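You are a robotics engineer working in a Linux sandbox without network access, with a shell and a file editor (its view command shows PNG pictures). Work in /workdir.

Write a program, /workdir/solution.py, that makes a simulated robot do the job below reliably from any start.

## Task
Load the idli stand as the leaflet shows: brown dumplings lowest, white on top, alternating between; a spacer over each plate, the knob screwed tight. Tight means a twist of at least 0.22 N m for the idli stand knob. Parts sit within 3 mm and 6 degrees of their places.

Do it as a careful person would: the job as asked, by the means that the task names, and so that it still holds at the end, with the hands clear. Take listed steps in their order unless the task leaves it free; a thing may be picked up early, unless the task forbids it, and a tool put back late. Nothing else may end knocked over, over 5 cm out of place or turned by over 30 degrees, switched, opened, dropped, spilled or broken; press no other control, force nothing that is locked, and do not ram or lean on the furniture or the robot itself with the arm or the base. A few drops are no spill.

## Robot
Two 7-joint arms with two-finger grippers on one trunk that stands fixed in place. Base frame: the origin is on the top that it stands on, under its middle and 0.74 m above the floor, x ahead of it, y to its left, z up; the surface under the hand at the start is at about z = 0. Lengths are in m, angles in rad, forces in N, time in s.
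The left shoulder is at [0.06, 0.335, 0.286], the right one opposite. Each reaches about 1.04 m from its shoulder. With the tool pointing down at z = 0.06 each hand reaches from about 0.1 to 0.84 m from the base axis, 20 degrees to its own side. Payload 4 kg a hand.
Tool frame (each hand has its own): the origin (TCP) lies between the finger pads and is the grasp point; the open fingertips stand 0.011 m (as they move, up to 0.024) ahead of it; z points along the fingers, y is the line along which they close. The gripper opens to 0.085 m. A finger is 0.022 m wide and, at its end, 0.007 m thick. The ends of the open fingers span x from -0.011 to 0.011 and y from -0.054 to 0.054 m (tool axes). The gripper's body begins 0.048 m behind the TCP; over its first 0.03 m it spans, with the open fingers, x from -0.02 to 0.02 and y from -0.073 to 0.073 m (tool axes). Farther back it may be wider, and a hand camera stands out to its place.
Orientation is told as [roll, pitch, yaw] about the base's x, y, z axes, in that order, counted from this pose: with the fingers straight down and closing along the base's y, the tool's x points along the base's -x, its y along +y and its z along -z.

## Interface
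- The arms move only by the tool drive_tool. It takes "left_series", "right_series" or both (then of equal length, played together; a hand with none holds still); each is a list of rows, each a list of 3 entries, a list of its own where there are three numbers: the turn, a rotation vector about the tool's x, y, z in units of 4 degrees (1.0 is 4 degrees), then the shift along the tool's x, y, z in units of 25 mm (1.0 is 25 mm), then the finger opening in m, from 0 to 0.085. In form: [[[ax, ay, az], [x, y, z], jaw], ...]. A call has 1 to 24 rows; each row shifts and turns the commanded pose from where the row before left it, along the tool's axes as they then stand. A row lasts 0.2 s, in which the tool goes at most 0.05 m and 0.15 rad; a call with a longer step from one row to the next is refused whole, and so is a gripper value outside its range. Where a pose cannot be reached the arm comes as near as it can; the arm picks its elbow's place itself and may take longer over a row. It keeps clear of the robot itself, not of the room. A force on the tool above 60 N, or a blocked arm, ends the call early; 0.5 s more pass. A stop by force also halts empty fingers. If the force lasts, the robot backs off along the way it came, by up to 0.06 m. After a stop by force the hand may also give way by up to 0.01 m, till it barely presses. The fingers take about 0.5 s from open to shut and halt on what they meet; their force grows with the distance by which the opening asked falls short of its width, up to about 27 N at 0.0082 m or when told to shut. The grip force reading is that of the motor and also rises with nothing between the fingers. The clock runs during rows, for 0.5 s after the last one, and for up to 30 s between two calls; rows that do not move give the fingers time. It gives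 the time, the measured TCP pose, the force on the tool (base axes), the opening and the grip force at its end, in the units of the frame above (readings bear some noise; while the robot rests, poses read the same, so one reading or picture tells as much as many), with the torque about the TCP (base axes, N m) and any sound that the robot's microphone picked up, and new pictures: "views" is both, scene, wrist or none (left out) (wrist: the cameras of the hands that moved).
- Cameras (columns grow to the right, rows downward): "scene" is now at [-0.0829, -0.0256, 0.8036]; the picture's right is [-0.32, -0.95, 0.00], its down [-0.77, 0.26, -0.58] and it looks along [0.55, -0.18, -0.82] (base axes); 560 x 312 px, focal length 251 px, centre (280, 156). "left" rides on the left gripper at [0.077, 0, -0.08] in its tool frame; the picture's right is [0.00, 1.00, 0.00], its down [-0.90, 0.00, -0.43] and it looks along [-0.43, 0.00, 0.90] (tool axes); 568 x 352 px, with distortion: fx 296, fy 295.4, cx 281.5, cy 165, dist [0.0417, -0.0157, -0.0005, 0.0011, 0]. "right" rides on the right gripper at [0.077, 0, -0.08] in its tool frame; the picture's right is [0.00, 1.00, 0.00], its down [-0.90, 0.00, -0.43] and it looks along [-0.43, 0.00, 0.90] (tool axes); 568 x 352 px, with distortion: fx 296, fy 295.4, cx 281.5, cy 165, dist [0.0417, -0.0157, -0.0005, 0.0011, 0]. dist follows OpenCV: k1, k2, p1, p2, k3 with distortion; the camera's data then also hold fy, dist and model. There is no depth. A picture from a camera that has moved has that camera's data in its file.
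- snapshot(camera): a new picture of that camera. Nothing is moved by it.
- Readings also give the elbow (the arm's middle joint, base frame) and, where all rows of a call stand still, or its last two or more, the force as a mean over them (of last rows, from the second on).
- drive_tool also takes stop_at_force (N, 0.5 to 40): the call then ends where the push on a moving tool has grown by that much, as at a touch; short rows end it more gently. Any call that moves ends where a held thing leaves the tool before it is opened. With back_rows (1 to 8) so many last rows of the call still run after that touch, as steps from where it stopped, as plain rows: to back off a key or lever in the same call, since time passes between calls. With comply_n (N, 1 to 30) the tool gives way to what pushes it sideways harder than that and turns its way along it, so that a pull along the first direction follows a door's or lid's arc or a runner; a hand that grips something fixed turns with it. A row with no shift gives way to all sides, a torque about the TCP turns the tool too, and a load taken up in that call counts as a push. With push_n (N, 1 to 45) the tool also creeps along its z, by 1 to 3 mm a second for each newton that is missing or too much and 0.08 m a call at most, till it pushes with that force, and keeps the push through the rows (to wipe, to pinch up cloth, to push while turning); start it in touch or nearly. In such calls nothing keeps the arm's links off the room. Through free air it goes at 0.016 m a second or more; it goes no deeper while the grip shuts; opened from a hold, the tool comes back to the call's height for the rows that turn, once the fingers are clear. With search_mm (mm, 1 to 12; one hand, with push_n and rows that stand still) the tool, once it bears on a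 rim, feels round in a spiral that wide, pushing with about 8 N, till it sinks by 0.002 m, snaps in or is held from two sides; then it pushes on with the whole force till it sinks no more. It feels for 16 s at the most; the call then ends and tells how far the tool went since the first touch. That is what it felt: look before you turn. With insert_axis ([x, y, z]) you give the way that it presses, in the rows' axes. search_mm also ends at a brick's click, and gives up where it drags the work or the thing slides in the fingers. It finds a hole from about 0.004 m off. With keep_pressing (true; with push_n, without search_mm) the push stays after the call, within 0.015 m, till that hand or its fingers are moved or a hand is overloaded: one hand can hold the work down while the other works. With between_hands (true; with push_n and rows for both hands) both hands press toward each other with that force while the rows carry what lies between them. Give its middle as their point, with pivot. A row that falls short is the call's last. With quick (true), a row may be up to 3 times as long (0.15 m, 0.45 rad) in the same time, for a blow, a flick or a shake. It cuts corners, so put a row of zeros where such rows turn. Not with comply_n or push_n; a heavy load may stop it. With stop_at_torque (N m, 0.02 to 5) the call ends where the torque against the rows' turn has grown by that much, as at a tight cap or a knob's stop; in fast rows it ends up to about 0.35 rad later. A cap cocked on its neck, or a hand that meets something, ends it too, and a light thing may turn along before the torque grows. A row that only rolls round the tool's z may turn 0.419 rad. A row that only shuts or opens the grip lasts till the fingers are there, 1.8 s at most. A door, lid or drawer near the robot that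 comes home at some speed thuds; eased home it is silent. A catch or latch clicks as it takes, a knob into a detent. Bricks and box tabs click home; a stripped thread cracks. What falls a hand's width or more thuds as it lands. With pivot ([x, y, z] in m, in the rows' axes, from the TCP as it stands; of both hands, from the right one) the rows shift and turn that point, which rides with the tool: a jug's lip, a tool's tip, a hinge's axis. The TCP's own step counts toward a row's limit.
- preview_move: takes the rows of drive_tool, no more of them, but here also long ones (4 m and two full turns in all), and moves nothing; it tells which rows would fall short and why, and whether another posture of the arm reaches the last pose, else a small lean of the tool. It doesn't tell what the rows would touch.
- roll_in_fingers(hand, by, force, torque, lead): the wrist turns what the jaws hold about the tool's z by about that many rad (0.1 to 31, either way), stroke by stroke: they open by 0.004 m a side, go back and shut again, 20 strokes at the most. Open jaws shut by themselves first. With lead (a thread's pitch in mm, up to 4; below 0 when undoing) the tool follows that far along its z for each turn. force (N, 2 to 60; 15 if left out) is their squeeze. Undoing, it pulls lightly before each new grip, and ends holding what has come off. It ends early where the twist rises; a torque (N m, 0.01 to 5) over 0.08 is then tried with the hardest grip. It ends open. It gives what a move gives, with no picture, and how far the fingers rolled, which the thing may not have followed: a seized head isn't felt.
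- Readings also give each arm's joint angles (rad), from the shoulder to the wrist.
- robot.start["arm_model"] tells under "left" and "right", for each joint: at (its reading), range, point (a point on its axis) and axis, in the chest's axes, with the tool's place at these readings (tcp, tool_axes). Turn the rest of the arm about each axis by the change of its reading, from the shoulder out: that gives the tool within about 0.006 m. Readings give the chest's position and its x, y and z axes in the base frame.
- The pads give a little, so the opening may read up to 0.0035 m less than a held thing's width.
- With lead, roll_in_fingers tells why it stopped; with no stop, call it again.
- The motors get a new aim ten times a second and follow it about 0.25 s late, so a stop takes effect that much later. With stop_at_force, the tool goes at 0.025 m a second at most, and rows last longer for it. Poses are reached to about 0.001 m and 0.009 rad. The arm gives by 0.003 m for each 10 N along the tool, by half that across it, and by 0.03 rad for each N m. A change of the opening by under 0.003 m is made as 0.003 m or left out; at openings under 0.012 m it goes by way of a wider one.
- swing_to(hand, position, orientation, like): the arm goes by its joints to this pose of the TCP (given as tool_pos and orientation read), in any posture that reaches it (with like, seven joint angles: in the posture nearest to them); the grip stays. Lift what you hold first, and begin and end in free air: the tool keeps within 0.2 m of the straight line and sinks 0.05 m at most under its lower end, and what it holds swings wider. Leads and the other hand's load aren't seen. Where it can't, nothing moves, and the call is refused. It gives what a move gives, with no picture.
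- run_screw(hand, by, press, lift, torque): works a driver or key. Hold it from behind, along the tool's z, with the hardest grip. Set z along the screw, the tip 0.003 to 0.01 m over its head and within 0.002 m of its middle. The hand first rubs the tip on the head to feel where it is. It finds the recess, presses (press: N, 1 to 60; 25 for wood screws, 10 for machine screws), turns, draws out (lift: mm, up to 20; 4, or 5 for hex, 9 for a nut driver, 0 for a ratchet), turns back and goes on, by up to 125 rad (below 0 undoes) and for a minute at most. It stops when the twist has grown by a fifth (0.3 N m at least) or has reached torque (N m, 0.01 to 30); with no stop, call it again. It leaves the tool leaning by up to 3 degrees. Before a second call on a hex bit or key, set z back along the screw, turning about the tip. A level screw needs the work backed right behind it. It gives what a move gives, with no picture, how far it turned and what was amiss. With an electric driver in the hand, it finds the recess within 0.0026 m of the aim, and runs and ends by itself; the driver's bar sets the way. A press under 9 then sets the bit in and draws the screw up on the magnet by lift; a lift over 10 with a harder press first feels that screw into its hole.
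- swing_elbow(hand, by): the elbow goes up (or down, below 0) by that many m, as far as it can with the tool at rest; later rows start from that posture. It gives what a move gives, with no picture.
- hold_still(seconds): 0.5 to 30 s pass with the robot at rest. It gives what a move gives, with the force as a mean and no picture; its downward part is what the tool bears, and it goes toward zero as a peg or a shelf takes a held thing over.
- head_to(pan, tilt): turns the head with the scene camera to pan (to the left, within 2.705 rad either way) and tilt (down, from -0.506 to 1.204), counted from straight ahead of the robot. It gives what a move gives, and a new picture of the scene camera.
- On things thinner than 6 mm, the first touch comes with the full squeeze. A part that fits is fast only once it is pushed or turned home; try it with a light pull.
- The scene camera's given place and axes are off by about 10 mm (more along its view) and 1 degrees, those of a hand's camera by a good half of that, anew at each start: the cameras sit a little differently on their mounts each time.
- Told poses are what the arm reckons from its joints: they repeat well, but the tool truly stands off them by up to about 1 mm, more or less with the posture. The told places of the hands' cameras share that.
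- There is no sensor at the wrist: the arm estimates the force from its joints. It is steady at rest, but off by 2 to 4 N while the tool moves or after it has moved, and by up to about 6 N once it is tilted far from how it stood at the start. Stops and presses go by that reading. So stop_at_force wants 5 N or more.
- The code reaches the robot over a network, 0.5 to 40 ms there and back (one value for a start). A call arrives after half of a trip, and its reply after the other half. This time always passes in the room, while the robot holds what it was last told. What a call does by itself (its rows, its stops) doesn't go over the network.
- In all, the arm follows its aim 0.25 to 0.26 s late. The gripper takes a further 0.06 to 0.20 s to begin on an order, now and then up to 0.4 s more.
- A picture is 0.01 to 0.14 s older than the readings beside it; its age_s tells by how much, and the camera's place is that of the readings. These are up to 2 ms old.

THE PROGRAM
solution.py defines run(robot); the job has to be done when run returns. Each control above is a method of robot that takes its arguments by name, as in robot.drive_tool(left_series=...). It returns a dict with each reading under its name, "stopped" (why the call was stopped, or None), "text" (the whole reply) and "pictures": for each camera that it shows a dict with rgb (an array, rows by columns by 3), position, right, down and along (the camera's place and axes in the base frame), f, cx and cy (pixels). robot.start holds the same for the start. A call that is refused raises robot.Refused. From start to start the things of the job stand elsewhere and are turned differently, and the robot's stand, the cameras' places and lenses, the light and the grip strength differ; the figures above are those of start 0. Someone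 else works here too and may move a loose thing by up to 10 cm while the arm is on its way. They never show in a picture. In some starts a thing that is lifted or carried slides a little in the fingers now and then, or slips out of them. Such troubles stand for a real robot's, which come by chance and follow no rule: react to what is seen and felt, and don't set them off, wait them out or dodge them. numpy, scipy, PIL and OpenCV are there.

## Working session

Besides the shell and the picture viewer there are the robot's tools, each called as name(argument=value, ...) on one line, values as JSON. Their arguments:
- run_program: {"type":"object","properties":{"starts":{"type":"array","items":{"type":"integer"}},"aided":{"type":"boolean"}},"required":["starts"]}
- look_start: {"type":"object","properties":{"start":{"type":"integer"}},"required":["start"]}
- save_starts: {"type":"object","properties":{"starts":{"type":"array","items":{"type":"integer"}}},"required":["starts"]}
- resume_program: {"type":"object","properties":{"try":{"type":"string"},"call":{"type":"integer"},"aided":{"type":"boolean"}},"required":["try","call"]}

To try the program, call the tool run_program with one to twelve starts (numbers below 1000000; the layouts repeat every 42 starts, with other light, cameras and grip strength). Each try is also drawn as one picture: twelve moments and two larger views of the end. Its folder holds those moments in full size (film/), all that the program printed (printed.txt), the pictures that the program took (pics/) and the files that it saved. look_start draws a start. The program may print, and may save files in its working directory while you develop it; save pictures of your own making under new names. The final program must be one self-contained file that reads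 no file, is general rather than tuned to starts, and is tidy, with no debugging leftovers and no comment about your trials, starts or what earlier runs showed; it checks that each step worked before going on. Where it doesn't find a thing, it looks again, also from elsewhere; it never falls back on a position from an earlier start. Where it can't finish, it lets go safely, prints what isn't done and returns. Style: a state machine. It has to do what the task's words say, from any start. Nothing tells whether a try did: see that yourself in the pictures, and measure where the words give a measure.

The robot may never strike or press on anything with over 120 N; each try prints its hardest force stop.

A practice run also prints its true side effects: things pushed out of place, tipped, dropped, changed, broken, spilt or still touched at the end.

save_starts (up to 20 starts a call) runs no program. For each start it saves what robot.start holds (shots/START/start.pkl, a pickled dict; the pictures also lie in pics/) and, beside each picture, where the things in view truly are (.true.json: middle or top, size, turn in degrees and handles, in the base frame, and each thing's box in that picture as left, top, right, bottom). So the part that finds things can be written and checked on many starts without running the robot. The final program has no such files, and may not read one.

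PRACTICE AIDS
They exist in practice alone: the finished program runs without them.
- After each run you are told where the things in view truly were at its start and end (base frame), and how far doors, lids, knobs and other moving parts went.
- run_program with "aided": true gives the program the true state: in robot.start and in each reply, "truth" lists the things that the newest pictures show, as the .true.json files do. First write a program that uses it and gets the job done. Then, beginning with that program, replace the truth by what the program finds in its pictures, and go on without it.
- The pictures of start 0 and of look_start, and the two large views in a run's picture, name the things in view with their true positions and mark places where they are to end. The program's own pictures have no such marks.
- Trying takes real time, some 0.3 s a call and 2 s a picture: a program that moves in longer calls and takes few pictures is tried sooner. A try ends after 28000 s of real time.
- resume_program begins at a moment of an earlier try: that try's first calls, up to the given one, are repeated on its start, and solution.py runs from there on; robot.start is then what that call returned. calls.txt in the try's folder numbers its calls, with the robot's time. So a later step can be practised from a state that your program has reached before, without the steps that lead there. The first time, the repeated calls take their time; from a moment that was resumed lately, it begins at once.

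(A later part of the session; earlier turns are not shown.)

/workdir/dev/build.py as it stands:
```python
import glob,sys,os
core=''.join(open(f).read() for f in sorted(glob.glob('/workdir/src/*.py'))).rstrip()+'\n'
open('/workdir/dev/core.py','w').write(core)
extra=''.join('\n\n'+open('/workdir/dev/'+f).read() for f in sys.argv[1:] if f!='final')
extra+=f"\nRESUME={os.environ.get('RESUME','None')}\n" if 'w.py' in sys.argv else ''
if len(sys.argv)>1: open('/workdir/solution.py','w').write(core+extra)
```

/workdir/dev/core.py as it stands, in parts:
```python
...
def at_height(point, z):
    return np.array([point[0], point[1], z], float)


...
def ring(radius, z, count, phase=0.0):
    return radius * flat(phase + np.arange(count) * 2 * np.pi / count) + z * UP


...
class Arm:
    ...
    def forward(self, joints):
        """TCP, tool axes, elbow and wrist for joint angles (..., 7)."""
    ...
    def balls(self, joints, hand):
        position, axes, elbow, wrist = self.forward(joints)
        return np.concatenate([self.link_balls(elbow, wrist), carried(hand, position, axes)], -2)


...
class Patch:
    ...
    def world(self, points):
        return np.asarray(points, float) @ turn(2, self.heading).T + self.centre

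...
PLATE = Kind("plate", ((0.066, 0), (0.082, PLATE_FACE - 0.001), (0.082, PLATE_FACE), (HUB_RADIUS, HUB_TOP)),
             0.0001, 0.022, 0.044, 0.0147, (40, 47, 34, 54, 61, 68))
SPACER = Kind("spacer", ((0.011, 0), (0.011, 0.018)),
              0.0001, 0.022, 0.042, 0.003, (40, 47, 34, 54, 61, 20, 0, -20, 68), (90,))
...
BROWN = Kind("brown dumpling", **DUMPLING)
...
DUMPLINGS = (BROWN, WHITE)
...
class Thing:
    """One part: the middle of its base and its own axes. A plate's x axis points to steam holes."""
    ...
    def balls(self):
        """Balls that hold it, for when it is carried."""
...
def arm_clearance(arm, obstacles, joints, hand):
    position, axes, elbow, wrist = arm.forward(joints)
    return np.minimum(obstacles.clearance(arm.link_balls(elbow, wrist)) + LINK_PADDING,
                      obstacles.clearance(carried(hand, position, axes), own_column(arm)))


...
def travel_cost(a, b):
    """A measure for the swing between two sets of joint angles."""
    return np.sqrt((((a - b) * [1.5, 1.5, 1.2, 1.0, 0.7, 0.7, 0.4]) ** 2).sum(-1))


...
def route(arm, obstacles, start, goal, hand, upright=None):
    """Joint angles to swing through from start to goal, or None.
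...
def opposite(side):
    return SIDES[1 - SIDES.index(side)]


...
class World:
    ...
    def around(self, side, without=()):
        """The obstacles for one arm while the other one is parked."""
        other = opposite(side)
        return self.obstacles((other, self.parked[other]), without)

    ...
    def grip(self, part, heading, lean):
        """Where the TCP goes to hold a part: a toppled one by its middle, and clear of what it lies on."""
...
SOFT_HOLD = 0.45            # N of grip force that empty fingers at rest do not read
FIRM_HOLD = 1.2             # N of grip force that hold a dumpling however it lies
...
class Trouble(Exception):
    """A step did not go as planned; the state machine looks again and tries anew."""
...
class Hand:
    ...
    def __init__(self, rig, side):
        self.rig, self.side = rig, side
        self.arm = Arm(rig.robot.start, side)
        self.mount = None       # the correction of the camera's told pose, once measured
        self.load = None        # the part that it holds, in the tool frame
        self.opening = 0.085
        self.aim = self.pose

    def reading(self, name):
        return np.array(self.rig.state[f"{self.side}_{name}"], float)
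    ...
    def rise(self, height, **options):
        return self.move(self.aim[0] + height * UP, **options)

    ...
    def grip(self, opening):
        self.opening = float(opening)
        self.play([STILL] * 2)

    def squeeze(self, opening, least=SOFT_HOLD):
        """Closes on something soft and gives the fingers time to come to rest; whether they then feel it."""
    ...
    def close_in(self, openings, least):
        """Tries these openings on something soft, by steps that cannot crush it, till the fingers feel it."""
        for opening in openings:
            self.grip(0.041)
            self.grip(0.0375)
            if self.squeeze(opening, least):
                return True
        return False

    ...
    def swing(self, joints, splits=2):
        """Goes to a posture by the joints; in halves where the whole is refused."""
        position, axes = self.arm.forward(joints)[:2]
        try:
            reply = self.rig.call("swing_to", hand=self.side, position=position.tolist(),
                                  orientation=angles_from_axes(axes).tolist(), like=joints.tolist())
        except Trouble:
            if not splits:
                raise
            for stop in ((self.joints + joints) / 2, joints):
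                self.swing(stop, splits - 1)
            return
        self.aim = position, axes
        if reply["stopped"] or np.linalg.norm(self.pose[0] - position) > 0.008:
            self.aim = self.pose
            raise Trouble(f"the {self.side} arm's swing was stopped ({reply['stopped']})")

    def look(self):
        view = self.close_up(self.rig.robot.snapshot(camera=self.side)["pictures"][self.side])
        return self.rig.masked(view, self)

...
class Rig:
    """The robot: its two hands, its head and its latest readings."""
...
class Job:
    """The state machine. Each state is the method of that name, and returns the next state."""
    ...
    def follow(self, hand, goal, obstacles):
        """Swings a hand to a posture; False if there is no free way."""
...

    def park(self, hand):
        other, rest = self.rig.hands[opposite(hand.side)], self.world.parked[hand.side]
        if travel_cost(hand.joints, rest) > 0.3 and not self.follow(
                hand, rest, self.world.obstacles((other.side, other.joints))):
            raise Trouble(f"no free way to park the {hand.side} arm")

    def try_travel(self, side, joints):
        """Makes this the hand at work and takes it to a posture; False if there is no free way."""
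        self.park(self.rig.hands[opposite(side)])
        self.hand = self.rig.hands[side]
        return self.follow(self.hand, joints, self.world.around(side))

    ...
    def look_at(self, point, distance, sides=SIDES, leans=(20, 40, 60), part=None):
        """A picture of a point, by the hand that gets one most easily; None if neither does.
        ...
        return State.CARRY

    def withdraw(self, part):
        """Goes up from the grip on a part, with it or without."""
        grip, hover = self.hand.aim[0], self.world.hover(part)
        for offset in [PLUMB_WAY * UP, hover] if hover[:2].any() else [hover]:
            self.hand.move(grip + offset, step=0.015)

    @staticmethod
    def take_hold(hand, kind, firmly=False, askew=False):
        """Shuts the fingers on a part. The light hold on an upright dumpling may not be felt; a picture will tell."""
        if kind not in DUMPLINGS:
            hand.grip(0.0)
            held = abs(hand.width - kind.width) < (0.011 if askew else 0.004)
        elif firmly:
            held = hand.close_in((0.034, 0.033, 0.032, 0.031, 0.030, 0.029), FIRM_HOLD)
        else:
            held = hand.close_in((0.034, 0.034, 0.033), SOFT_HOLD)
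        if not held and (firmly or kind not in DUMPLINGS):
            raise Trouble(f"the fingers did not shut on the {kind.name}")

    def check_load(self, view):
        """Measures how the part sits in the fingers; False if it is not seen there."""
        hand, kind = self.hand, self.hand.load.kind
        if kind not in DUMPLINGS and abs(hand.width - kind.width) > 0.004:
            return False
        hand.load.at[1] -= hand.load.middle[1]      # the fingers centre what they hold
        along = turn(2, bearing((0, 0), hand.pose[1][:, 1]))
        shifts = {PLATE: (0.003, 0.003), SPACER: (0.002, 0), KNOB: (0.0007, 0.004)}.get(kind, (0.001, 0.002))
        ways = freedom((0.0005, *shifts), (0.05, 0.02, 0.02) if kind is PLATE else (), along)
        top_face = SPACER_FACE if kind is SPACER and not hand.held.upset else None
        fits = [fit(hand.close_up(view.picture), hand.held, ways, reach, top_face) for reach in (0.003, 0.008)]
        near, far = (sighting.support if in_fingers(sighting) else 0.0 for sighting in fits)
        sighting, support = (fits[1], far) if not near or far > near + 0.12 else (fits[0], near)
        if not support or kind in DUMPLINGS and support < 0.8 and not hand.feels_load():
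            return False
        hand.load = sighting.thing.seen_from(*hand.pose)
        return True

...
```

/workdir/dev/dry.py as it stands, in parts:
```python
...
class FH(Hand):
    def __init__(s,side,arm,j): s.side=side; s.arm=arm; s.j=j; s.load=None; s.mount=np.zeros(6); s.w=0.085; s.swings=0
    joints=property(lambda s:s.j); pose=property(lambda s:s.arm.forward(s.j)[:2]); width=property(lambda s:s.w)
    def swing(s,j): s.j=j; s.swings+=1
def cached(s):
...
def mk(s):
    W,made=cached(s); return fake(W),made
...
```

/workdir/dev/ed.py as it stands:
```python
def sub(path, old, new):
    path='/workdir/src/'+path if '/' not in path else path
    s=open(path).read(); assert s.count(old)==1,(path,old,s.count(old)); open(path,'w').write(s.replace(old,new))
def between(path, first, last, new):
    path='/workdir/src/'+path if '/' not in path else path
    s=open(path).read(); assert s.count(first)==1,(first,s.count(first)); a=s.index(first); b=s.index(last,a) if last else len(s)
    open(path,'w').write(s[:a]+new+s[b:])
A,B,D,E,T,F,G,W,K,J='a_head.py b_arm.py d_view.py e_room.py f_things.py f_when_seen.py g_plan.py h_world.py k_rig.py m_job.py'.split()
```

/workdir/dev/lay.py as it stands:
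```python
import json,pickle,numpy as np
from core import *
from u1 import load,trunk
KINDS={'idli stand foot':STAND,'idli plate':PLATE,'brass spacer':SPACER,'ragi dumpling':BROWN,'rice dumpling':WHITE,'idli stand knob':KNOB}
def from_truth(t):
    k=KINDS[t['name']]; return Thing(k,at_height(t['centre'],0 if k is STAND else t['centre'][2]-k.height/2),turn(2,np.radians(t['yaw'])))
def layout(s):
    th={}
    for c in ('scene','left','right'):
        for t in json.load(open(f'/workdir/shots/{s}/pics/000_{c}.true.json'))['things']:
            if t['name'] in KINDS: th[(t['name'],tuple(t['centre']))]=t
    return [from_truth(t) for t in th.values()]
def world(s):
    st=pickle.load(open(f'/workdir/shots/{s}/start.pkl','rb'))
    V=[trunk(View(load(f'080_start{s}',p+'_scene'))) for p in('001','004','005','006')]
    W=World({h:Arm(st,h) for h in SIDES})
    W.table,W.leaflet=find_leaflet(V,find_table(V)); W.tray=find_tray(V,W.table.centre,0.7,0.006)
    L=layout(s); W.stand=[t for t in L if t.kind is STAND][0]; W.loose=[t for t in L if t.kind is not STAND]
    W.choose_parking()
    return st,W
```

```bash
cd /workdir; paste <(grep snapshot runs/082_start122/calls.txt | tail -n +2 | awk '{print $1,$2}') <(ls runs/082_start122/pics | grep png | grep -v scene | grep -v "^000" | sort -n) | sed -n '36,66p' | tr '\n' ';'; sed -n '150,246p' runs/082_start122/calls.txt | sed 's/ s drive_tool//' | tr '\n' ';'
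```

```text
143 344.1	174_right.png;145 353.4	177_right.png;155 367.9	187_right.png;160 372.1	193_right.png;168 381.2	201_right.png;170 386.4	203_right.png;180 402.5	214_right.png;182 403.5	216_right.png;189 410.9	223_right.png;192 420.7	227_right.png;194 422.9	229_right.png;196 425.5	231_right.png;201 432.8	236_right.png;203 439.4	239_right.png;205 448.7	241_right.png;208 458.2	244_right.png;210 469.8	247_right.png;256 532.0	295_right.png;258 535.7	297_right.png;260 539.8	299_right.png;262 545.0	301_right.png;265 559.8	305_right.png;278 576.3	318_right.png;280 578.9	320_right.png;282 580.0	322_right.png;289 587.3	330_right.png;292 597.1	333_right.png;294 599.3	335_right.png;296 601.8	337_right.png;301 609.1	342_right.png;303 615.0	344_right.png;150 360.8;151 362.9;152 363.8;153 365.6;154 367.9 s swing_to;155 367.9 s snapshot;156 369.9;157 370.6;158 371.4;159 372.1;160 372.1 s snapshot;161 373.8;162 374.5;163 375.2;164 376.0;165 377.1;166 379.8;167 381.2;168 381.2 s snapshot;169 386.4 s swing_to;170 386.4 s snapshot;171 389.6;172 390.7;173 392.5;174 393.6;175 394.6;176 396.7;177 397.6;178 399.4;179 402.4 s swing_to;180 402.5 s snapshot;181 403.5;182 403.5 s snapshot;183 405.8;184 406.8;185 407.7;186 408.6;187 409.6;188 410.9;189 410.9 s snapshot;190 416.0 s swing_to;191 420.7 s swing_to;192 420.7 s snapshot;193 422.9 s swing_to;194 422.9 s snapshot;195 425.4 s swing_to;196 425.5 s snapshot;197 426.6;198 427.5;199 428.5;200 432.8 s swing_to;201 432.8 s snapshot;202 439.4 s swing_to;203 439.4 s snapshot;204 448.7 s swing_to;205 448.7 s snapshot;206 451.3 s swing_to;207 458.2 s swing_to;208 458.2 s snapshot;209 469.8 s swing_to;210 469.8 s snapshot;211 472.9;212 474.2;213 475.9;214 477.1;215 478.0;216 479.7;217 480.6;218 481.6;219 482.5;220 483.4;221 484.6;222 485.5;223 487.9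;224 488.8;225 489.7;226 490.7;227 491.6;228 492.8;229 493.7;230 495.6;231 496.5;232 497.5;233 498.4;234 499.4;235 500.5;236 501.4;237 503.0;238 504.4;239 505.3;240 506.2;241 507.2;242 508.5;243 509.5;244 511.8;245 512.7;246 514.5;
```

resume_program(try="082_start122", call=206)

```text
start 122: the program ran to its end; ended at 452 s after 1 calls; force stops 0; side effects: none; picture: runs/084_start122/film.png
truly, at the start (base frame, m): idli stand foot middle [0.281, -0.256, 0.081], turned 0.0 degrees; idli plate middle [0.205, -0.071, 0.013], turned -65.0 degrees; ragi dumpling middle [0.366, -0.418, 0.021], turned -96.0 degrees; ragi dumpling middle [0.427, -0.493, 0.021], turned -59.0 degrees; ragi dumpling middle [0.487, -0.568, 0.021], turned -22.0 degrees; ragi dumpling middle [0.344, -0.621, 0.021], turned 15.0 degrees; idli plate middle [0.444, -0.041, 0.013], turned -68.0 degrees; brass spacer middle [0.426, -0.254, 0.009], turned -89.0 degrees; ragi dumpling middle [0.502, -0.433, 0.021], turned 52.0 degrees; rice dumpling middle [0.359, -0.486, 0.021], turned 89.0 degrees; ragi dumpling middle [0.419, -0.561, 0.021], turned 126.0 degrees; rice dumpling middle [0.479, -0.636, 0.021], turned 163.0 degrees; idli plate middle [0.449, 0.228, 0.013], turned -158.0 degrees; rice dumpling middle [0.434, -0.426, 0.021], turned -160.0 degrees; rice dumpling middle [0.494, -0.501, 0.021], turned -123.0 degrees; rice dumpling middle [0.352, -0.554, 0.021], turned -86.0 degrees
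truly, at the end (base frame, m): idli stand foot middle [0.213, -0.253, 0.081], turned -3.0 degrees; idli plate middle [0.214, -0.253, 0.035], turned -38.0 degrees; brass spacer middle [0.08, -0.2, 0.009], turned -135.0 degrees; ragi dumpling middle [0.259, -0.248, 0.041], turned -126.0 degrees; ragi dumpling middle [0.369, -0.441, 0.017], turned -66.0 degrees; ragi dumpling middle [0.487, -0.568, 0.021], turned -22.0 degrees; ragi dumpling middle [0.344, -0.621, 0.021], turned 15.0 degrees; idli plate middle [0.444, -0.041, 0.013], turned -68.0 degrees; brass spacer middle [0.426, -0.254, 0.009], turned -89.0 degrees; ragi dumpling middle [0.502, -0.433, 0.021], turned 52.0 degrees; rice dumpling middle [0.359, -0.486, 0.021], turned 89.0 degrees; idli plate middle [0.449, 0.228, 0.013], turned -158.0 degrees; brass spacer middle [0.214, -0.253, 0.057], turned -174.0 degrees; rice dumpling middle [0.445, -0.421, 0.021], turned -160.0 degrees; rice dumpling middle [0.494, -0.501, 0.021], turned -123.0 degrees; dumpling tray middle [0.423, -0.527, 0.005], turned -96.0 degrees
```

```bash
cd /workdir; cat > solution.py <<'E'
import numpy as np
def run(robot):
    def rows(o,n):
        r=robot.drive_tool(right_series=[[[0,0,0],[0,0,0],o]]*n)
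        return f"{r['right_width']*1e3:.1f}/{r['right_grasp_force']:.2f}" + ('!' if r['stopped'] else '')
    s=robot.start; print(s['right_tool_pos'],s['right_orientation'],s['right_width'],s['right_ft_force'],s.get('truth') and [(t['name'],t['centre'],t.get('size')) for t in s['truth'] if 'ragi' in t['name']])
    robot.snapshot(camera='right')
    for o in (0.034,0.033,0.032,0.031,0.030):
        print(o,rows(0.041,2),rows(0.0375,2),[rows(o,n) for n in (8,2,2,2,2)][:5])
        robot.snapshot(camera='right')
E
```

```text
(no output)
```

resume_program(try="082_start122", call=213, aided=true)

```text
start 122: the program ran to its end; ended at 515 s after 41 calls; force stops 0; side effects: idli dumpling1 broken; idli dumpling1 is still touched; picture: runs/085_start122/film.png
truly, at the start (base frame, m): idli stand foot middle [0.281, -0.256, 0.081], turned 0.0 degrees; idli plate middle [0.205, -0.071, 0.013], turned -65.0 degrees; ragi dumpling middle [0.366, -0.418, 0.021], turned -96.0 degrees; ragi dumpling middle [0.427, -0.493, 0.021], turned -59.0 degrees; ragi dumpling middle [0.487, -0.568, 0.021], turned -22.0 degrees; ragi dumpling middle [0.344, -0.621, 0.021], turned 15.0 degrees; idli plate middle [0.444, -0.041, 0.013], turned -68.0 degrees; brass spacer middle [0.426, -0.254, 0.009], turned -89.0 degrees; ragi dumpling middle [0.502, -0.433, 0.021], turned 52.0 degrees; rice dumpling middle [0.359, -0.486, 0.021], turned 89.0 degrees; ragi dumpling middle [0.419, -0.561, 0.021], turned 126.0 degrees; rice dumpling middle [0.479, -0.636, 0.021], turned 163.0 degrees; idli plate middle [0.449, 0.228, 0.013], turned -158.0 degrees; rice dumpling middle [0.434, -0.426, 0.021], turned -160.0 degrees; rice dumpling middle [0.494, -0.501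, 0.021], turned -123.0 degrees; rice dumpling middle [0.352, -0.554, 0.021], turned -86.0 degrees
truly, at the end (base frame, m): idli stand foot middle [0.213, -0.253, 0.081], turned -3.0 degrees; idli plate middle [0.214, -0.253, 0.035], turned -38.0 degrees; brass spacer middle [0.08, -0.2, 0.009], turned -135.0 degrees; ragi dumpling middle [0.259, -0.248, 0.041], turned -126.0 degrees; ragi dumpling middle [0.369, -0.441, 0.017], turned -66.0 degrees; ragi dumpling middle [0.487, -0.568, 0.021], turned -22.0 degrees; idli plate middle [0.444, -0.041, 0.013], turned -68.0 degrees; ragi dumpling middle [0.502, -0.433, 0.021], turned 52.0 degrees; rice dumpling middle [0.359, -0.486, 0.021], turned 89.0 degrees; rice dumpling middle [0.479, -0.636, 0.021], turned 163.0 degrees; idli plate middle [0.449, 0.228, 0.013], turned -158.0 degrees; rice dumpling middle [0.445, -0.421, 0.021], turned -160.0 degrees; rice dumpling middle [0.494, -0.501, 0.021], turned -123.0 degrees; rice dumpling middle [0.352, -0.554, 0.021], turned -86.0 degrees; dumpling tray middle [0.423, -0.527, 0.005], turned -96.0 degrees; leaflet middle [0.663, -0.267, 0.133], turned -89.0 degrees
[0.3651, -0.4477, 0.0354] [0.002, -0.526, 0.869] 0.0483 [-2.7, 0.8, 1.7] [('ragi dumpling', [0.259, -0.248, 0.041], [0.037, 0.037, 0.033]), ('ragi dumpling', [0.369, -0.441, 0.017], [0.037, 0.037, 0.033]), ('ragi dumpling', [0.487, -0.568, 0.021], [0.037, 0.037, 0.033]), ('ragi dumpling', [0.344, -0.621, 0.021], [0.037, 0.037, 0.033]), ('ragi dumpling', [0.502, -0.433, 0.021], [0.037, 0.037, 0.033]), ('ragi dumpling', [0.419, -0.561, 0.021], [0.037, 0.037, 0.033])]
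0.034 41.3/0.00 37.1/0.00 ['34.7/1.50!', '34.4/0.60', '34.4/0.80', '34.4/0.90', '34.4/1.30']
0.033 41.3/0.10 37.1/0.10 ['33.6/1.50', '33.6/0.60', '33.6/0.70', '33.6/0.90', '33.6/1.20']
0.032 41.6/0.00 37.6/0.00 ['33.3/0.10!', '32.8/1.20', '32.3/0.30', '32.3/0.10', '32.3/0.30']
0.031 41.3/0.00 37.1/0.10 ['32.3/2.90!', '31.7/0.70', '31.7/1.10', '31.7/0.90', '31.7/1.20']
0.03 41.6/0.10 37.6/0.10 ['30.7/0.80!', '30.7/0.30', '30.7/0.00', '30.7/0.70', '30.7/0.90']
```

```bash
cd /workdir/dev; ls ../runs/085_start122/pics | grep png | tail -8; ./py - <<'E'
import cv2,glob,numpy as np
fs=sorted(glob.glob('/workdir/runs/085_start122/pics/*right.png'))[-6:]
fs=[f'/workdir/runs/082_start122/pics/{n}_right.png' for n in (239,241,247)]+fs
ims=[cv2.imread(f) for f in fs]
cv2.imwrite('m1.png',np.vstack([np.hstack(ims[i:i+3]) for i in (0,3,6)]))
E
```

```text
255_right.png
263_right.png
271_right.png
280_right.png
288_right.png
296_right.png
```

View /workdir/dev/m1.png

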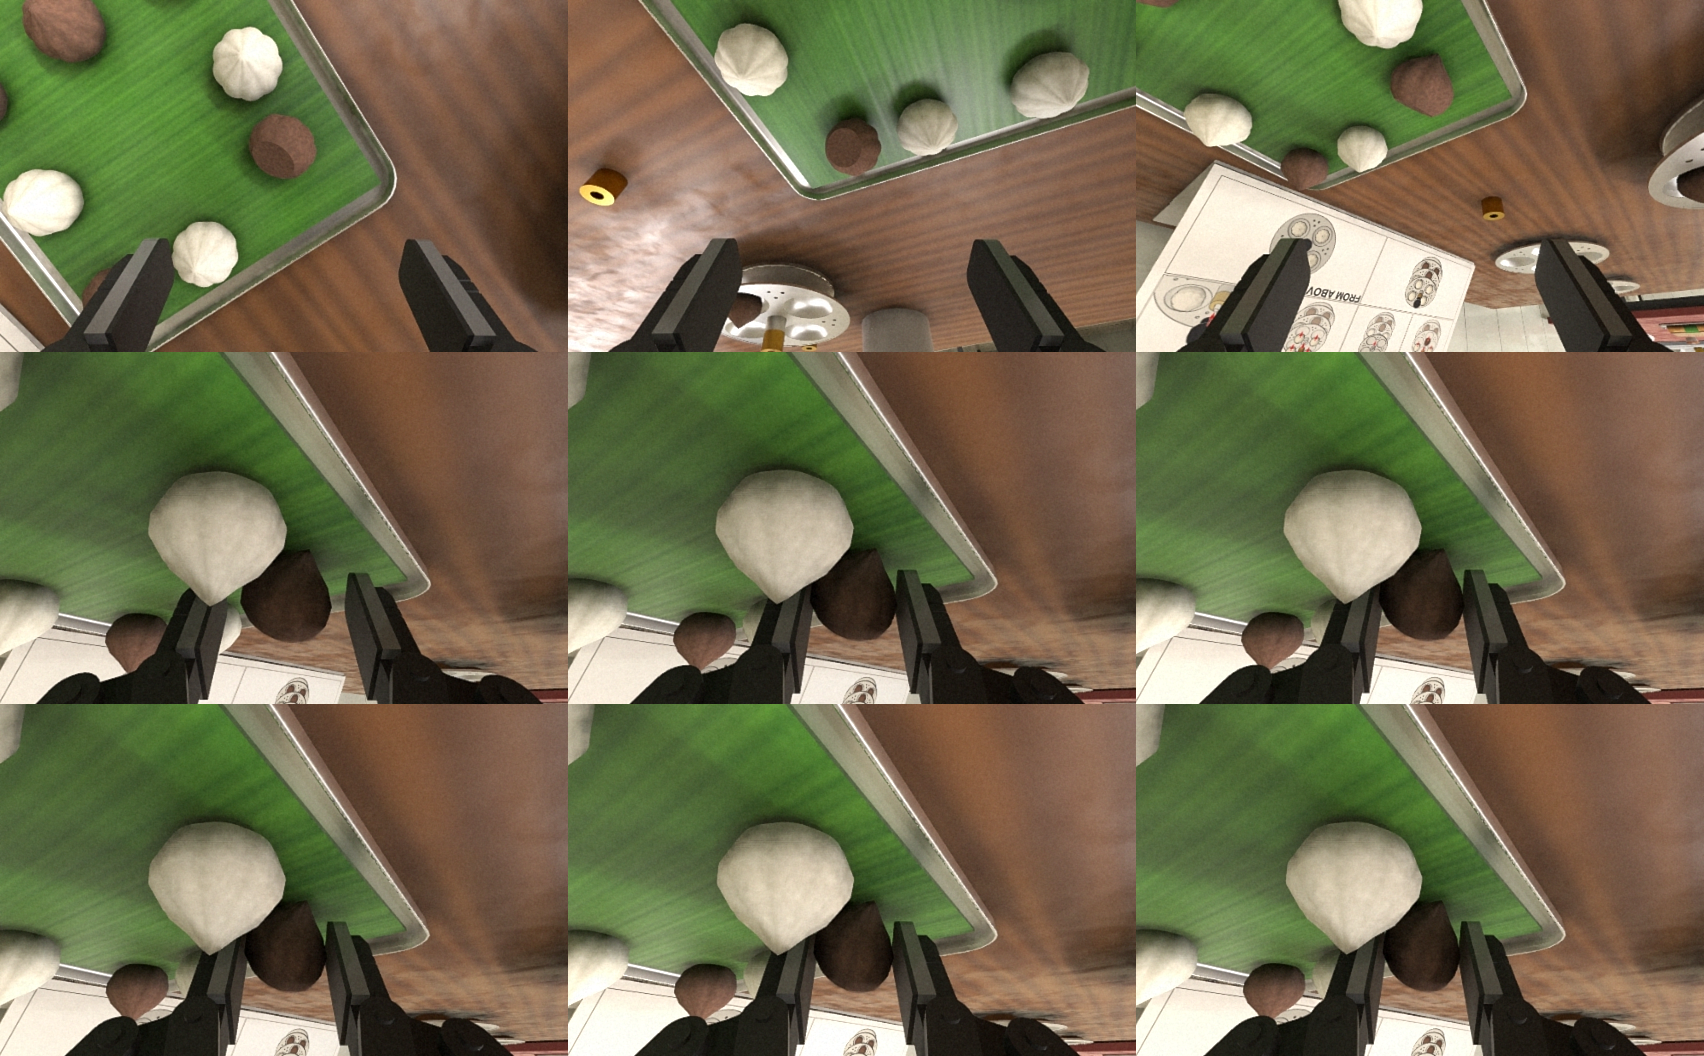

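```bash
cd /workdir; sed -i 's/for o in (0.034,0.033,0.032,0.031,0.030):/for o in (0.034,0.033,0.032):/; /snapshot/d; s/,s.get(.truth.).*$/)/' solution.py; cat solution.py
```

```text
import numpy as np
def run(robot):
    def rows(o,n):
        r=robot.drive_tool(right_series=[[[0,0,0],[0,0,0],o]]*n)
        return f"{r['right_width']*1e3:.1f}/{r['right_grasp_force']:.2f}" + ('!' if r['stopped'] else '')
    s=robot.start; print(s['right_tool_pos'],s['right_orientation'],s['right_width'],s['right_ft_force'])
    for o in (0.034,0.033,0.032):
        print(o,rows(0.041,2),rows(0.0375,2),[rows(o,n) for n in (8,2,2,2,2)][:5])
```

resume_program(try="082_start122", call=213)

```text
start 122: the program ran to its end; ended at 499 s after 21 calls; force stops 0; side effects: idli dumpling1 broken; idli dumpling1 is still touched; picture: runs/086_start122/film.png
truly, at the start (base frame, m): idli stand foot middle [0.281, -0.256, 0.081], turned 0.0 degrees; idli plate middle [0.205, -0.071, 0.013], turned -65.0 degrees; ragi dumpling middle [0.366, -0.418, 0.021], turned -96.0 degrees; ragi dumpling middle [0.427, -0.493, 0.021], turned -59.0 degrees; ragi dumpling middle [0.487, -0.568, 0.021], turned -22.0 degrees; ragi dumpling middle [0.344, -0.621, 0.021], turned 15.0 degrees; idli plate middle [0.444, -0.041, 0.013], turned -68.0 degrees; brass spacer middle [0.426, -0.254, 0.009], turned -89.0 degrees; ragi dumpling middle [0.502, -0.433, 0.021], turned 52.0 degrees; rice dumpling middle [0.359, -0.486, 0.021], turned 89.0 degrees; ragi dumpling middle [0.419, -0.561, 0.021], turned 126.0 degrees; rice dumpling middle [0.479, -0.636, 0.021], turned 163.0 degrees; idli plate middle [0.449, 0.228, 0.013], turned -158.0 degrees; rice dumpling middle [0.434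, -0.426, 0.021], turned -160.0 degrees; rice dumpling middle [0.494, -0.501, 0.021], turned -123.0 degrees; rice dumpling middle [0.352, -0.554, 0.021], turned -86.0 degrees
truly, at the end (base frame, m): idli stand foot middle [0.213, -0.253, 0.081], turned -3.0 degrees; idli plate middle [0.214, -0.253, 0.035], turned -38.0 degrees; brass spacer middle [0.08, -0.2, 0.009], turned -135.0 degrees; ragi dumpling middle [0.259, -0.248, 0.041], turned -126.0 degrees; ragi dumpling middle [0.369, -0.441, 0.017], turned -66.0 degrees; ragi dumpling middle [0.487, -0.568, 0.021], turned -22.0 degrees; idli plate middle [0.444, -0.041, 0.013], turned -68.0 degrees; ragi dumpling middle [0.502, -0.433, 0.021], turned 52.0 degrees; rice dumpling middle [0.359, -0.486, 0.021], turned 89.0 degrees; rice dumpling middle [0.479, -0.636, 0.021], turned 163.0 degrees; idli plate middle [0.449, 0.228, 0.013], turned -158.0 degrees; rice dumpling middle [0.445, -0.421, 0.021], turned -160.0 degrees; rice dumpling middle [0.494, -0.501, 0.021], turned -123.0 degrees; rice dumpling middle [0.352, -0.554, 0.021], turned -86.0 degrees; dumpling tray middle [0.423, -0.527, 0.005], turned -96.0 degrees; leaflet middle [0.663, -0.267, 0.133], turned -89.0 degrees
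[0.3651, -0.4477, 0.0354] [0.002, -0.526, 0.869] 0.0483 [-2.7, 0.8, 1.7]
0.034 41.3/0.00 37.1/0.10 ['33.9/0.00!', '33.9/0.20', '33.9/0.50', '33.9/0.50', '33.9/0.20']
0.033 41.3/0.00 38.1/0.00 ['33.3/0.90', '33.3/0.50', '33.3/0.20', '33.3/0.30', '33.3/0.70']
0.032 41.3/0.10 37.1/0.10 ['32.0/0.10!', '32.3/0.30', '32.3/0.50', '32.3/0.10', '32.3/0.90']
```

```bash
cd /workdir; sed -i 's/for o in (0.034,0.033,0.032):/for o in (0.034,0.034,0.033):/' solution.py
```

```text
(no output)
```

resume_program(try="082_start122", call=213)

```text
start 122: the program ran to its end; ended at 500 s after 21 calls; force stops 0; side effects: idli dumpling1 is still touched; picture: runs/087_start122/film.png
truly, at the start (base frame, m): idli stand foot middle [0.281, -0.256, 0.081], turned 0.0 degrees; idli plate middle [0.205, -0.071, 0.013], turned -65.0 degrees; ragi dumpling middle [0.366, -0.418, 0.021], turned -96.0 degrees; ragi dumpling middle [0.427, -0.493, 0.021], turned -59.0 degrees; ragi dumpling middle [0.487, -0.568, 0.021], turned -22.0 degrees; ragi dumpling middle [0.344, -0.621, 0.021], turned 15.0 degrees; idli plate middle [0.444, -0.041, 0.013], turned -68.0 degrees; brass spacer middle [0.426, -0.254, 0.009], turned -89.0 degrees; ragi dumpling middle [0.502, -0.433, 0.021], turned 52.0 degrees; rice dumpling middle [0.359, -0.486, 0.021], turned 89.0 degrees; ragi dumpling middle [0.419, -0.561, 0.021], turned 126.0 degrees; rice dumpling middle [0.479, -0.636, 0.021], turned 163.0 degrees; idli plate middle [0.449, 0.228, 0.013], turned -158.0 degrees; rice dumpling middle [0.434, -0.426, 0.021], turned -160.0 degrees; rice dumpling middle [0.494, -0.501, 0.021], turned -123.0 degrees; rice dumpling middle [0.352, -0.554, 0.021], turned -86.0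 degrees
truly, at the end (base frame, m): idli stand foot middle [0.213, -0.253, 0.081], turned -3.0 degrees; idli plate middle [0.214, -0.253, 0.035], turned -38.0 degrees; brass spacer middle [0.08, -0.2, 0.009], turned -135.0 degrees; ragi dumpling middle [0.259, -0.248, 0.041], turned -126.0 degrees; ragi dumpling middle [0.369, -0.441, 0.017], turned -66.0 degrees; ragi dumpling middle [0.487, -0.568, 0.021], turned -22.0 degrees; idli plate middle [0.444, -0.041, 0.013], turned -68.0 degrees; ragi dumpling middle [0.502, -0.433, 0.021], turned 52.0 degrees; rice dumpling middle [0.359, -0.486, 0.021], turned 89.0 degrees; rice dumpling middle [0.479, -0.636, 0.021], turned 163.0 degrees; idli plate middle [0.449, 0.228, 0.013], turned -158.0 degrees; rice dumpling middle [0.445, -0.421, 0.021], turned -160.0 degrees; rice dumpling middle [0.494, -0.501, 0.021], turned -123.0 degrees; rice dumpling middle [0.352, -0.554, 0.021], turned -86.0 degrees; dumpling tray middle [0.423, -0.527, 0.005], turned -96.0 degrees; leaflet middle [0.663, -0.267, 0.133], turned -89.0 degrees
[0.3651, -0.4477, 0.0354] [0.002, -0.526, 0.869] 0.0483 [-2.7, 0.8, 1.7]
0.034 41.3/0.00 37.1/0.10 ['33.9/0.00!', '33.9/0.20', '33.9/0.50', '33.9/0.50', '33.9/0.20']
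0.034 41.3/0.00 38.1/0.00 ['34.4/0.60', '34.4/0.20', '34.4/0.10', '34.4/0.00', '34.4/0.40']
0.033 41.3/0.10 37.1/0.10 ['33.6/1.00', '33.6/0.30', '33.6/0.50', '33.6/0.10', '33.6/0.90']
```

```bash
cd /workdir/dev; cat > e17.py <<'E'
from ed import *
between(J, "    @staticmethod\n    def take_hold(", "    def check_load(", '''    @staticmethod
    def take_hold(hand, kind, firmly=False, askew=False):
        """Shuts the fingers on a part. The light hold on an upright dumpling may not be felt; a picture will tell.

        Across its waist a dumpling bears no less than 33 mm, so the fingers go on only if they feel nothing there.
        """
        if kind not in DUMPLINGS:
            hand.grip(0.0)
            held = abs(hand.width - kind.width) < (0.011 if askew else 0.004)
        elif firmly:
            held = hand.close_in([0.034], FIRM_HOLD) or hand.close_in(
                np.repeat((0.033, 0.032, 0.031, 0.030), (3, 2, 2, 2)).tolist(), SOFT_HOLD)
        else:
            held = hand.close_in((0.034, 0.034, 0.033), SOFT_HOLD)
        if not held and (firmly or kind not in DUMPLINGS):
            raise Trouble(f"the fingers did not shut on the {kind.name}")

''')
between(J, "    def park(self, hand):", "    def try_travel(", '''    def park(self, hand):
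        """Takes an arm to its place of rest; out of a tight spot, by way of the postures that it came through."""
        other, rest = self.rig.hands[opposite(hand.side)], self.world.parked[hand.side]
        if travel_cost(hand.joints, rest) < 0.3:
            return
        obstacles = self.world.obstacles((other.side, other.joints))
        if not any(self.follow(hand, joints, obstacles) and self.follow(hand, rest, obstacles)
                   for joints in [hand.joints] + hand.trail[:-7:-1]):
            raise Trouble(f"no free way to park the {hand.side} arm")

''')
sub(K, "        self.opening = 0.085\n        self.aim = self.pose\n", "        self.opening = 0.085\n        self.aim = self.pose\n        self.trail = []         # the postures from which it has swung\n")
sub(K, '''        position, axes = self.arm.forward(joints)[:2]
        try:
''', '''        position, axes = self.arm.forward(joints)[:2]
        self.trail.append(self.joints)
        try:
''')
E
./py e17.py; sed -i 's/s.swings=0$/s.swings=0; s.trail=[]/' dry.py; ./py build.py; cat core.py > ../solution.py; cat >> ../solution.py <<'E'

def run(robot):
    rig=Rig(robot); hand=rig.hands['right']; hand.opening=0.048
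    Job.take_hold(hand,BROWN,True); print(hand.opening,hand.width)
    hand.rise(0.05); print(hand.squeeze(hand.opening)); hand.look()
E
grep -n "hand.swing\|\.swing(" ../src/*.py; grep -n "" ../runs/082_start122/calls.txt | awk '$2>1100 && $2<1620' | awk '{printf "%s %s %s; ", $1,$2,substr($4,1,3)}' | sed 's/[0-9]*://g' | cut -c1-2600
```

```text
../src/k_rig.py:189:                self.swing(stop, splits - 1)
../src/m_job.py:113:            hand.swing(joints)
546 1102.1 swi; 547 1106.5 swi; 548 1106.6 sna; 549 1109.6 dri; 550 1110.7 dri; 551 1112.5 dri; 552 1113.6 dri; 553 1114.5 dri; 554 1116.0 dri; 555 1117.0 dri; 556 1117.9 dri; 557 1119.7 dri; 558 1123.7 swi; 559 1125.2 swi; 560 1125.2 sna; 561 1127.1 dri; 562 1127.8 dri; 563 1128.6 dri; 564 1129.3 dri; 565 1129.3 sna; 566 1130.9 dri; 567 1131.6 dri; 568 1132.4 dri; 569 1133.1 dri; 570 1134.3 dri; 571 1136.4 dri; 572 1137.7 dri; 573 1137.8 sna; 574 1145.7 swi; 575 1149.8 swi; 576 1149.9 sna; 577 1152.2 dri; 578 1153.4 dri; 579 1155.1 dri; 580 1156.3 dri; 581 1157.2 dri; 582 1159.3 dri; 583 1160.3 dri; 584 1161.2 dri; 585 1162.2 dri; 586 1163.1 dri; 587 1164.2 dri; 588 1165.2 dri; 589 1167.3 dri; 590 1168.2 dri; 591 1169.2 dri; 592 1170.1 dri; 593 1171.0 dri; 594 1172.2 dri; 595 1173.1 dri; 596 1175.4 dri; 597 1176.4 dri; 598 1177.3 dri; 599 1178.3 dri; 600 1179.2 dri; 601 1180.9 dri; 602 1189.3 swi; 603 1195.3 swi; 604 1198.3 swi; 605 1201.3 swi; 606 1201.4 sna; 607 1202.5 dri; 608 1202.5 sna; 609 1204.8 dri; 610 1205.8 dri; 611 1206.7 dri; 612 1207.6 dri; 613 1208.6 dri; 614 1210.1 dri; 615 1210.1 sna; 616 1212.0 swi; 617 1212.1 sna; 618 1213.7 swi; 619 1213.8 sna; 620 1217.5 swi; 621 1217.6 sna; 622 1218.8 dri; 623 1219.8 dri; 624 1220.7 dri; 625 1223.3 swi; 626 1223.3 sna; 627 1230.2 swi; 628 1230.2 sna; 629 1236.1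 swi; 630 1236.2 sna; 631 1238.5 swi; 632 1243.9 swi; 633 1243.9 sna; 634 1252.0 swi; 635 1252.1 sna; 636 1256.9 swi; 637 1256.9 sna; 638 1267.8 swi; 639 1267.8 sna; 640 1274.4 swi; 641 1278.4 swi; 642 1282.4 swi; 643 1282.5 sna; 644 1297.7 swi; 645 1302.2 swi; 646 1319.0 swi; 647 1319.0 sna; 648 1325.2 swi; 649 1325.3 sna; 650 1332.5 swi; 651 1332.5 sna; 652 1340.3 swi; 653 1340.3 sna; 654 1344.7 swi; 655 1348.3 swi; 656 1348.3 sna; 657 1354.2 swi; 658 1354.2 sna; 659 1357.8 swi; 660 1357.9 sna; 661 1363.6 swi; 662 1363.6 sna; 663 1372.4 swi; 664 1375.2 swi; 665 1378.1 swi; 666 1378.1 sna; 667 1384.7 swi; 668 1388.3 swi; 669 1392.0 swi; 670 1412.1 swi; 671 1412.2 sna; 672 1417.7 swi; 673 1417.7 sna; 674 1422.6 swi; 675 1422.6 sna; 676 1429.0 swi; 677 1429.1 sna; 678 1436.2 swi; 679 1440.9 swi; 680 1440.9 sna; 681 1443.2 swi; 682 1443.2 sna; 683 1446.3 swi; 684 1446.4 sna; 685 1451.0 dri; 686 1453.9 dri; 687 1454.8 dri; 688 1458.6 dri; 689 1459.5 dri; 690 1460.5 dri; 691 1464.9 dri; 692 1465.8 dri; 693 1466.8 dri; 694 1469.8 dri; 695 1470.7 dri; 696 1471.7 dri; 697 1476.0 dri; 698 1476.9 dri; 699 1477.9 dri; 700 1480.6 swi; 701 1482.1 swi; 702 1484.3 swi; 703 1486.5 swi; 704 1490.1 swi; 705 1491.5 swi; 706 1496.6 swi; 707 1496.6 sna; 708 1499
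```

resume_program(try="082_start122", call=213)

```text
start 122: the program ran to its end; ended at 493 s after 15 calls; force stops 0; side effects: idli dumpling1 is still touched; picture: runs/088_start122/film.png
truly, at the start (base frame, m): idli stand foot middle [0.281, -0.256, 0.081], turned 0.0 degrees; idli plate middle [0.205, -0.071, 0.013], turned -65.0 degrees; ragi dumpling middle [0.366, -0.418, 0.021], turned -96.0 degrees; ragi dumpling middle [0.427, -0.493, 0.021], turned -59.0 degrees; ragi dumpling middle [0.487, -0.568, 0.021], turned -22.0 degrees; ragi dumpling middle [0.344, -0.621, 0.021], turned 15.0 degrees; idli plate middle [0.444, -0.041, 0.013], turned -68.0 degrees; brass spacer middle [0.426, -0.254, 0.009], turned -89.0 degrees; ragi dumpling middle [0.502, -0.433, 0.021], turned 52.0 degrees; rice dumpling middle [0.359, -0.486, 0.021], turned 89.0 degrees; ragi dumpling middle [0.419, -0.561, 0.021], turned 126.0 degrees; rice dumpling middle [0.479, -0.636, 0.021], turned 163.0 degrees; idli plate middle [0.449, 0.228, 0.013], turned -158.0 degrees; rice dumpling middle [0.434, -0.426, 0.021], turned -160.0 degrees; rice dumpling middle [0.494, -0.501, 0.021], turned -123.0 degrees; rice dumpling middle [0.352, -0.554, 0.021], turned -86.0 degrees
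truly, at the end (base frame, m): idli stand foot middle [0.213, -0.253, 0.081], turned -3.0 degrees; idli plate middle [0.214, -0.253, 0.035], turned -38.0 degrees; brass spacer middle [0.08, -0.2, 0.009], turned -135.0 degrees; ragi dumpling middle [0.259, -0.248, 0.041], turned -126.0 degrees; ragi dumpling middle [0.369, -0.441, 0.067], turned -66.0 degrees; idli plate middle [0.444, -0.041, 0.013], turned -68.0 degrees; brass spacer middle [0.426, -0.254, 0.009], turned -89.0 degrees; ragi dumpling middle [0.502, -0.433, 0.021], turned 52.0 degrees; rice dumpling middle [0.359, -0.486, 0.021], turned 89.0 degrees; ragi dumpling middle [0.419, -0.561, 0.021], turned 126.0 degrees; idli plate middle [0.449, 0.228, 0.013], turned -158.0 degrees; rice dumpling middle [0.445, -0.421, 0.021], turned -160.0 degrees; rice dumpling middle [0.494, -0.501, 0.021], turned -123.0 degrees; rice dumpling middle [0.352, -0.554, 0.021], turned -86.0 degrees; dumpling tray middle [0.423, -0.527, 0.005], turned -96.0 degrees; leaflet middle [0.663, -0.267, 0.133], turned -89.0 degrees
0.033 0.0333
True
```

```bash
cd /workdir/dev; cat > e18.py <<'E'
from ed import *
sub(J, '''        if not any(self.follow(hand, joints, obstacles) and self.follow(hand, rest, obstacles)
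                   for joints in [hand.joints] + hand.trail[:-7:-1]):
''', '''        back = [joints for joints in hand.trail[:-7:-1]
                if arm_clearance(hand.arm, obstacles, joints, hand.balls()) > 0.005]
        if not any(self.follow(hand, joints, obstacles) and self.follow(hand, rest, obstacles)
                   for joints in [hand.joints] + back):
''')
sub(K, '''Tries these openings on something soft, by steps that cannot crush it, till the fingers feel it.''', '''Tries these openings on something soft, each from a little wider, till the fingers feel it.''')
E
./py e18.py; sed -i 's/def swing(s,j): s.j=j;/def swing(s,j): s.trail.append(s.j); s.j=j;/' dry.py; ./py build.py final; cat > u8.py <<'E'
from dry import *
import core
job,_=mk(38); W=job.world; W.stand.at=np.array([0.213,-0.254,0.]); W.stack=[Thing(PLATE,at_height(W.stand.at,z)) for z in (0.022,0.066)]
h=job.rig.hands['right']; h.look=lambda:1; n=bad=saved=0; t0=time.time()
pts=[(p,0.25,Thing(SPACER,p)) for k in range(3) for p in W.stand.at+ring(0.078,0,4,k)]+[(W.table.world((x,y,0)),0.32,None) for x in (0.12,0.36,0.56,-0.36,-0.56) for y in (0.14,-0.08,-0.3)]
for p,d,part in pts:
    if time.time()-t0>70: break
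    if job.look_at(p,d,['right'],part=part):
        n+=1; j,tr=h.j,list(h.trail)
        if not route(h.arm,W.around('right'),h.j,W.parked['right'],h.balls()):
            bad+=1
            try: job.park(h); saved+=1
            except Trouble: pass
        h.j,h.trail=j,tr
print(n,bad,saved,round(time.time()-t0))
E
./py u8.py & ./py dry.py 14; wait; awk 'length>120' ../solution.py; rm -rf src_089; cp -r ../src src_089; cp ../solution.py solution_089.py; tail -5 ../solution.py
```

```text
24 0 0 28
14 OK  39s worst 3.8 sw 58 rrrlrrrrrrrrlrrrrrr [0.353 0.234] ['knob']
        return State.END


def run(robot):
    Job(robot).run()
```

```bash
cd /workdir/dev; cat > u9.py <<'E'
from dry import *
import core
job,_=mk(38); W=job.world; h=job.rig.hands['right']; h.look=lambda:1
for p in [(0.4,0,0),(0.3,-0.5,0),(0.5,0.2,0)]: job.look_at(np.array(p,float),0.3,['right'])
real=core.route; calls=[]
def flaky(*a,**k):
    calls.append(1); return None if len(calls) in (1,3) else real(*a,**k)
core.route=flaky; job.park(h); print(len(calls),travel_cost(h.j,W.parked['right']))
E
./py u9.py; cmp ../solution.py solution_089.py && echo same
```

```text
5 0.0
same
```

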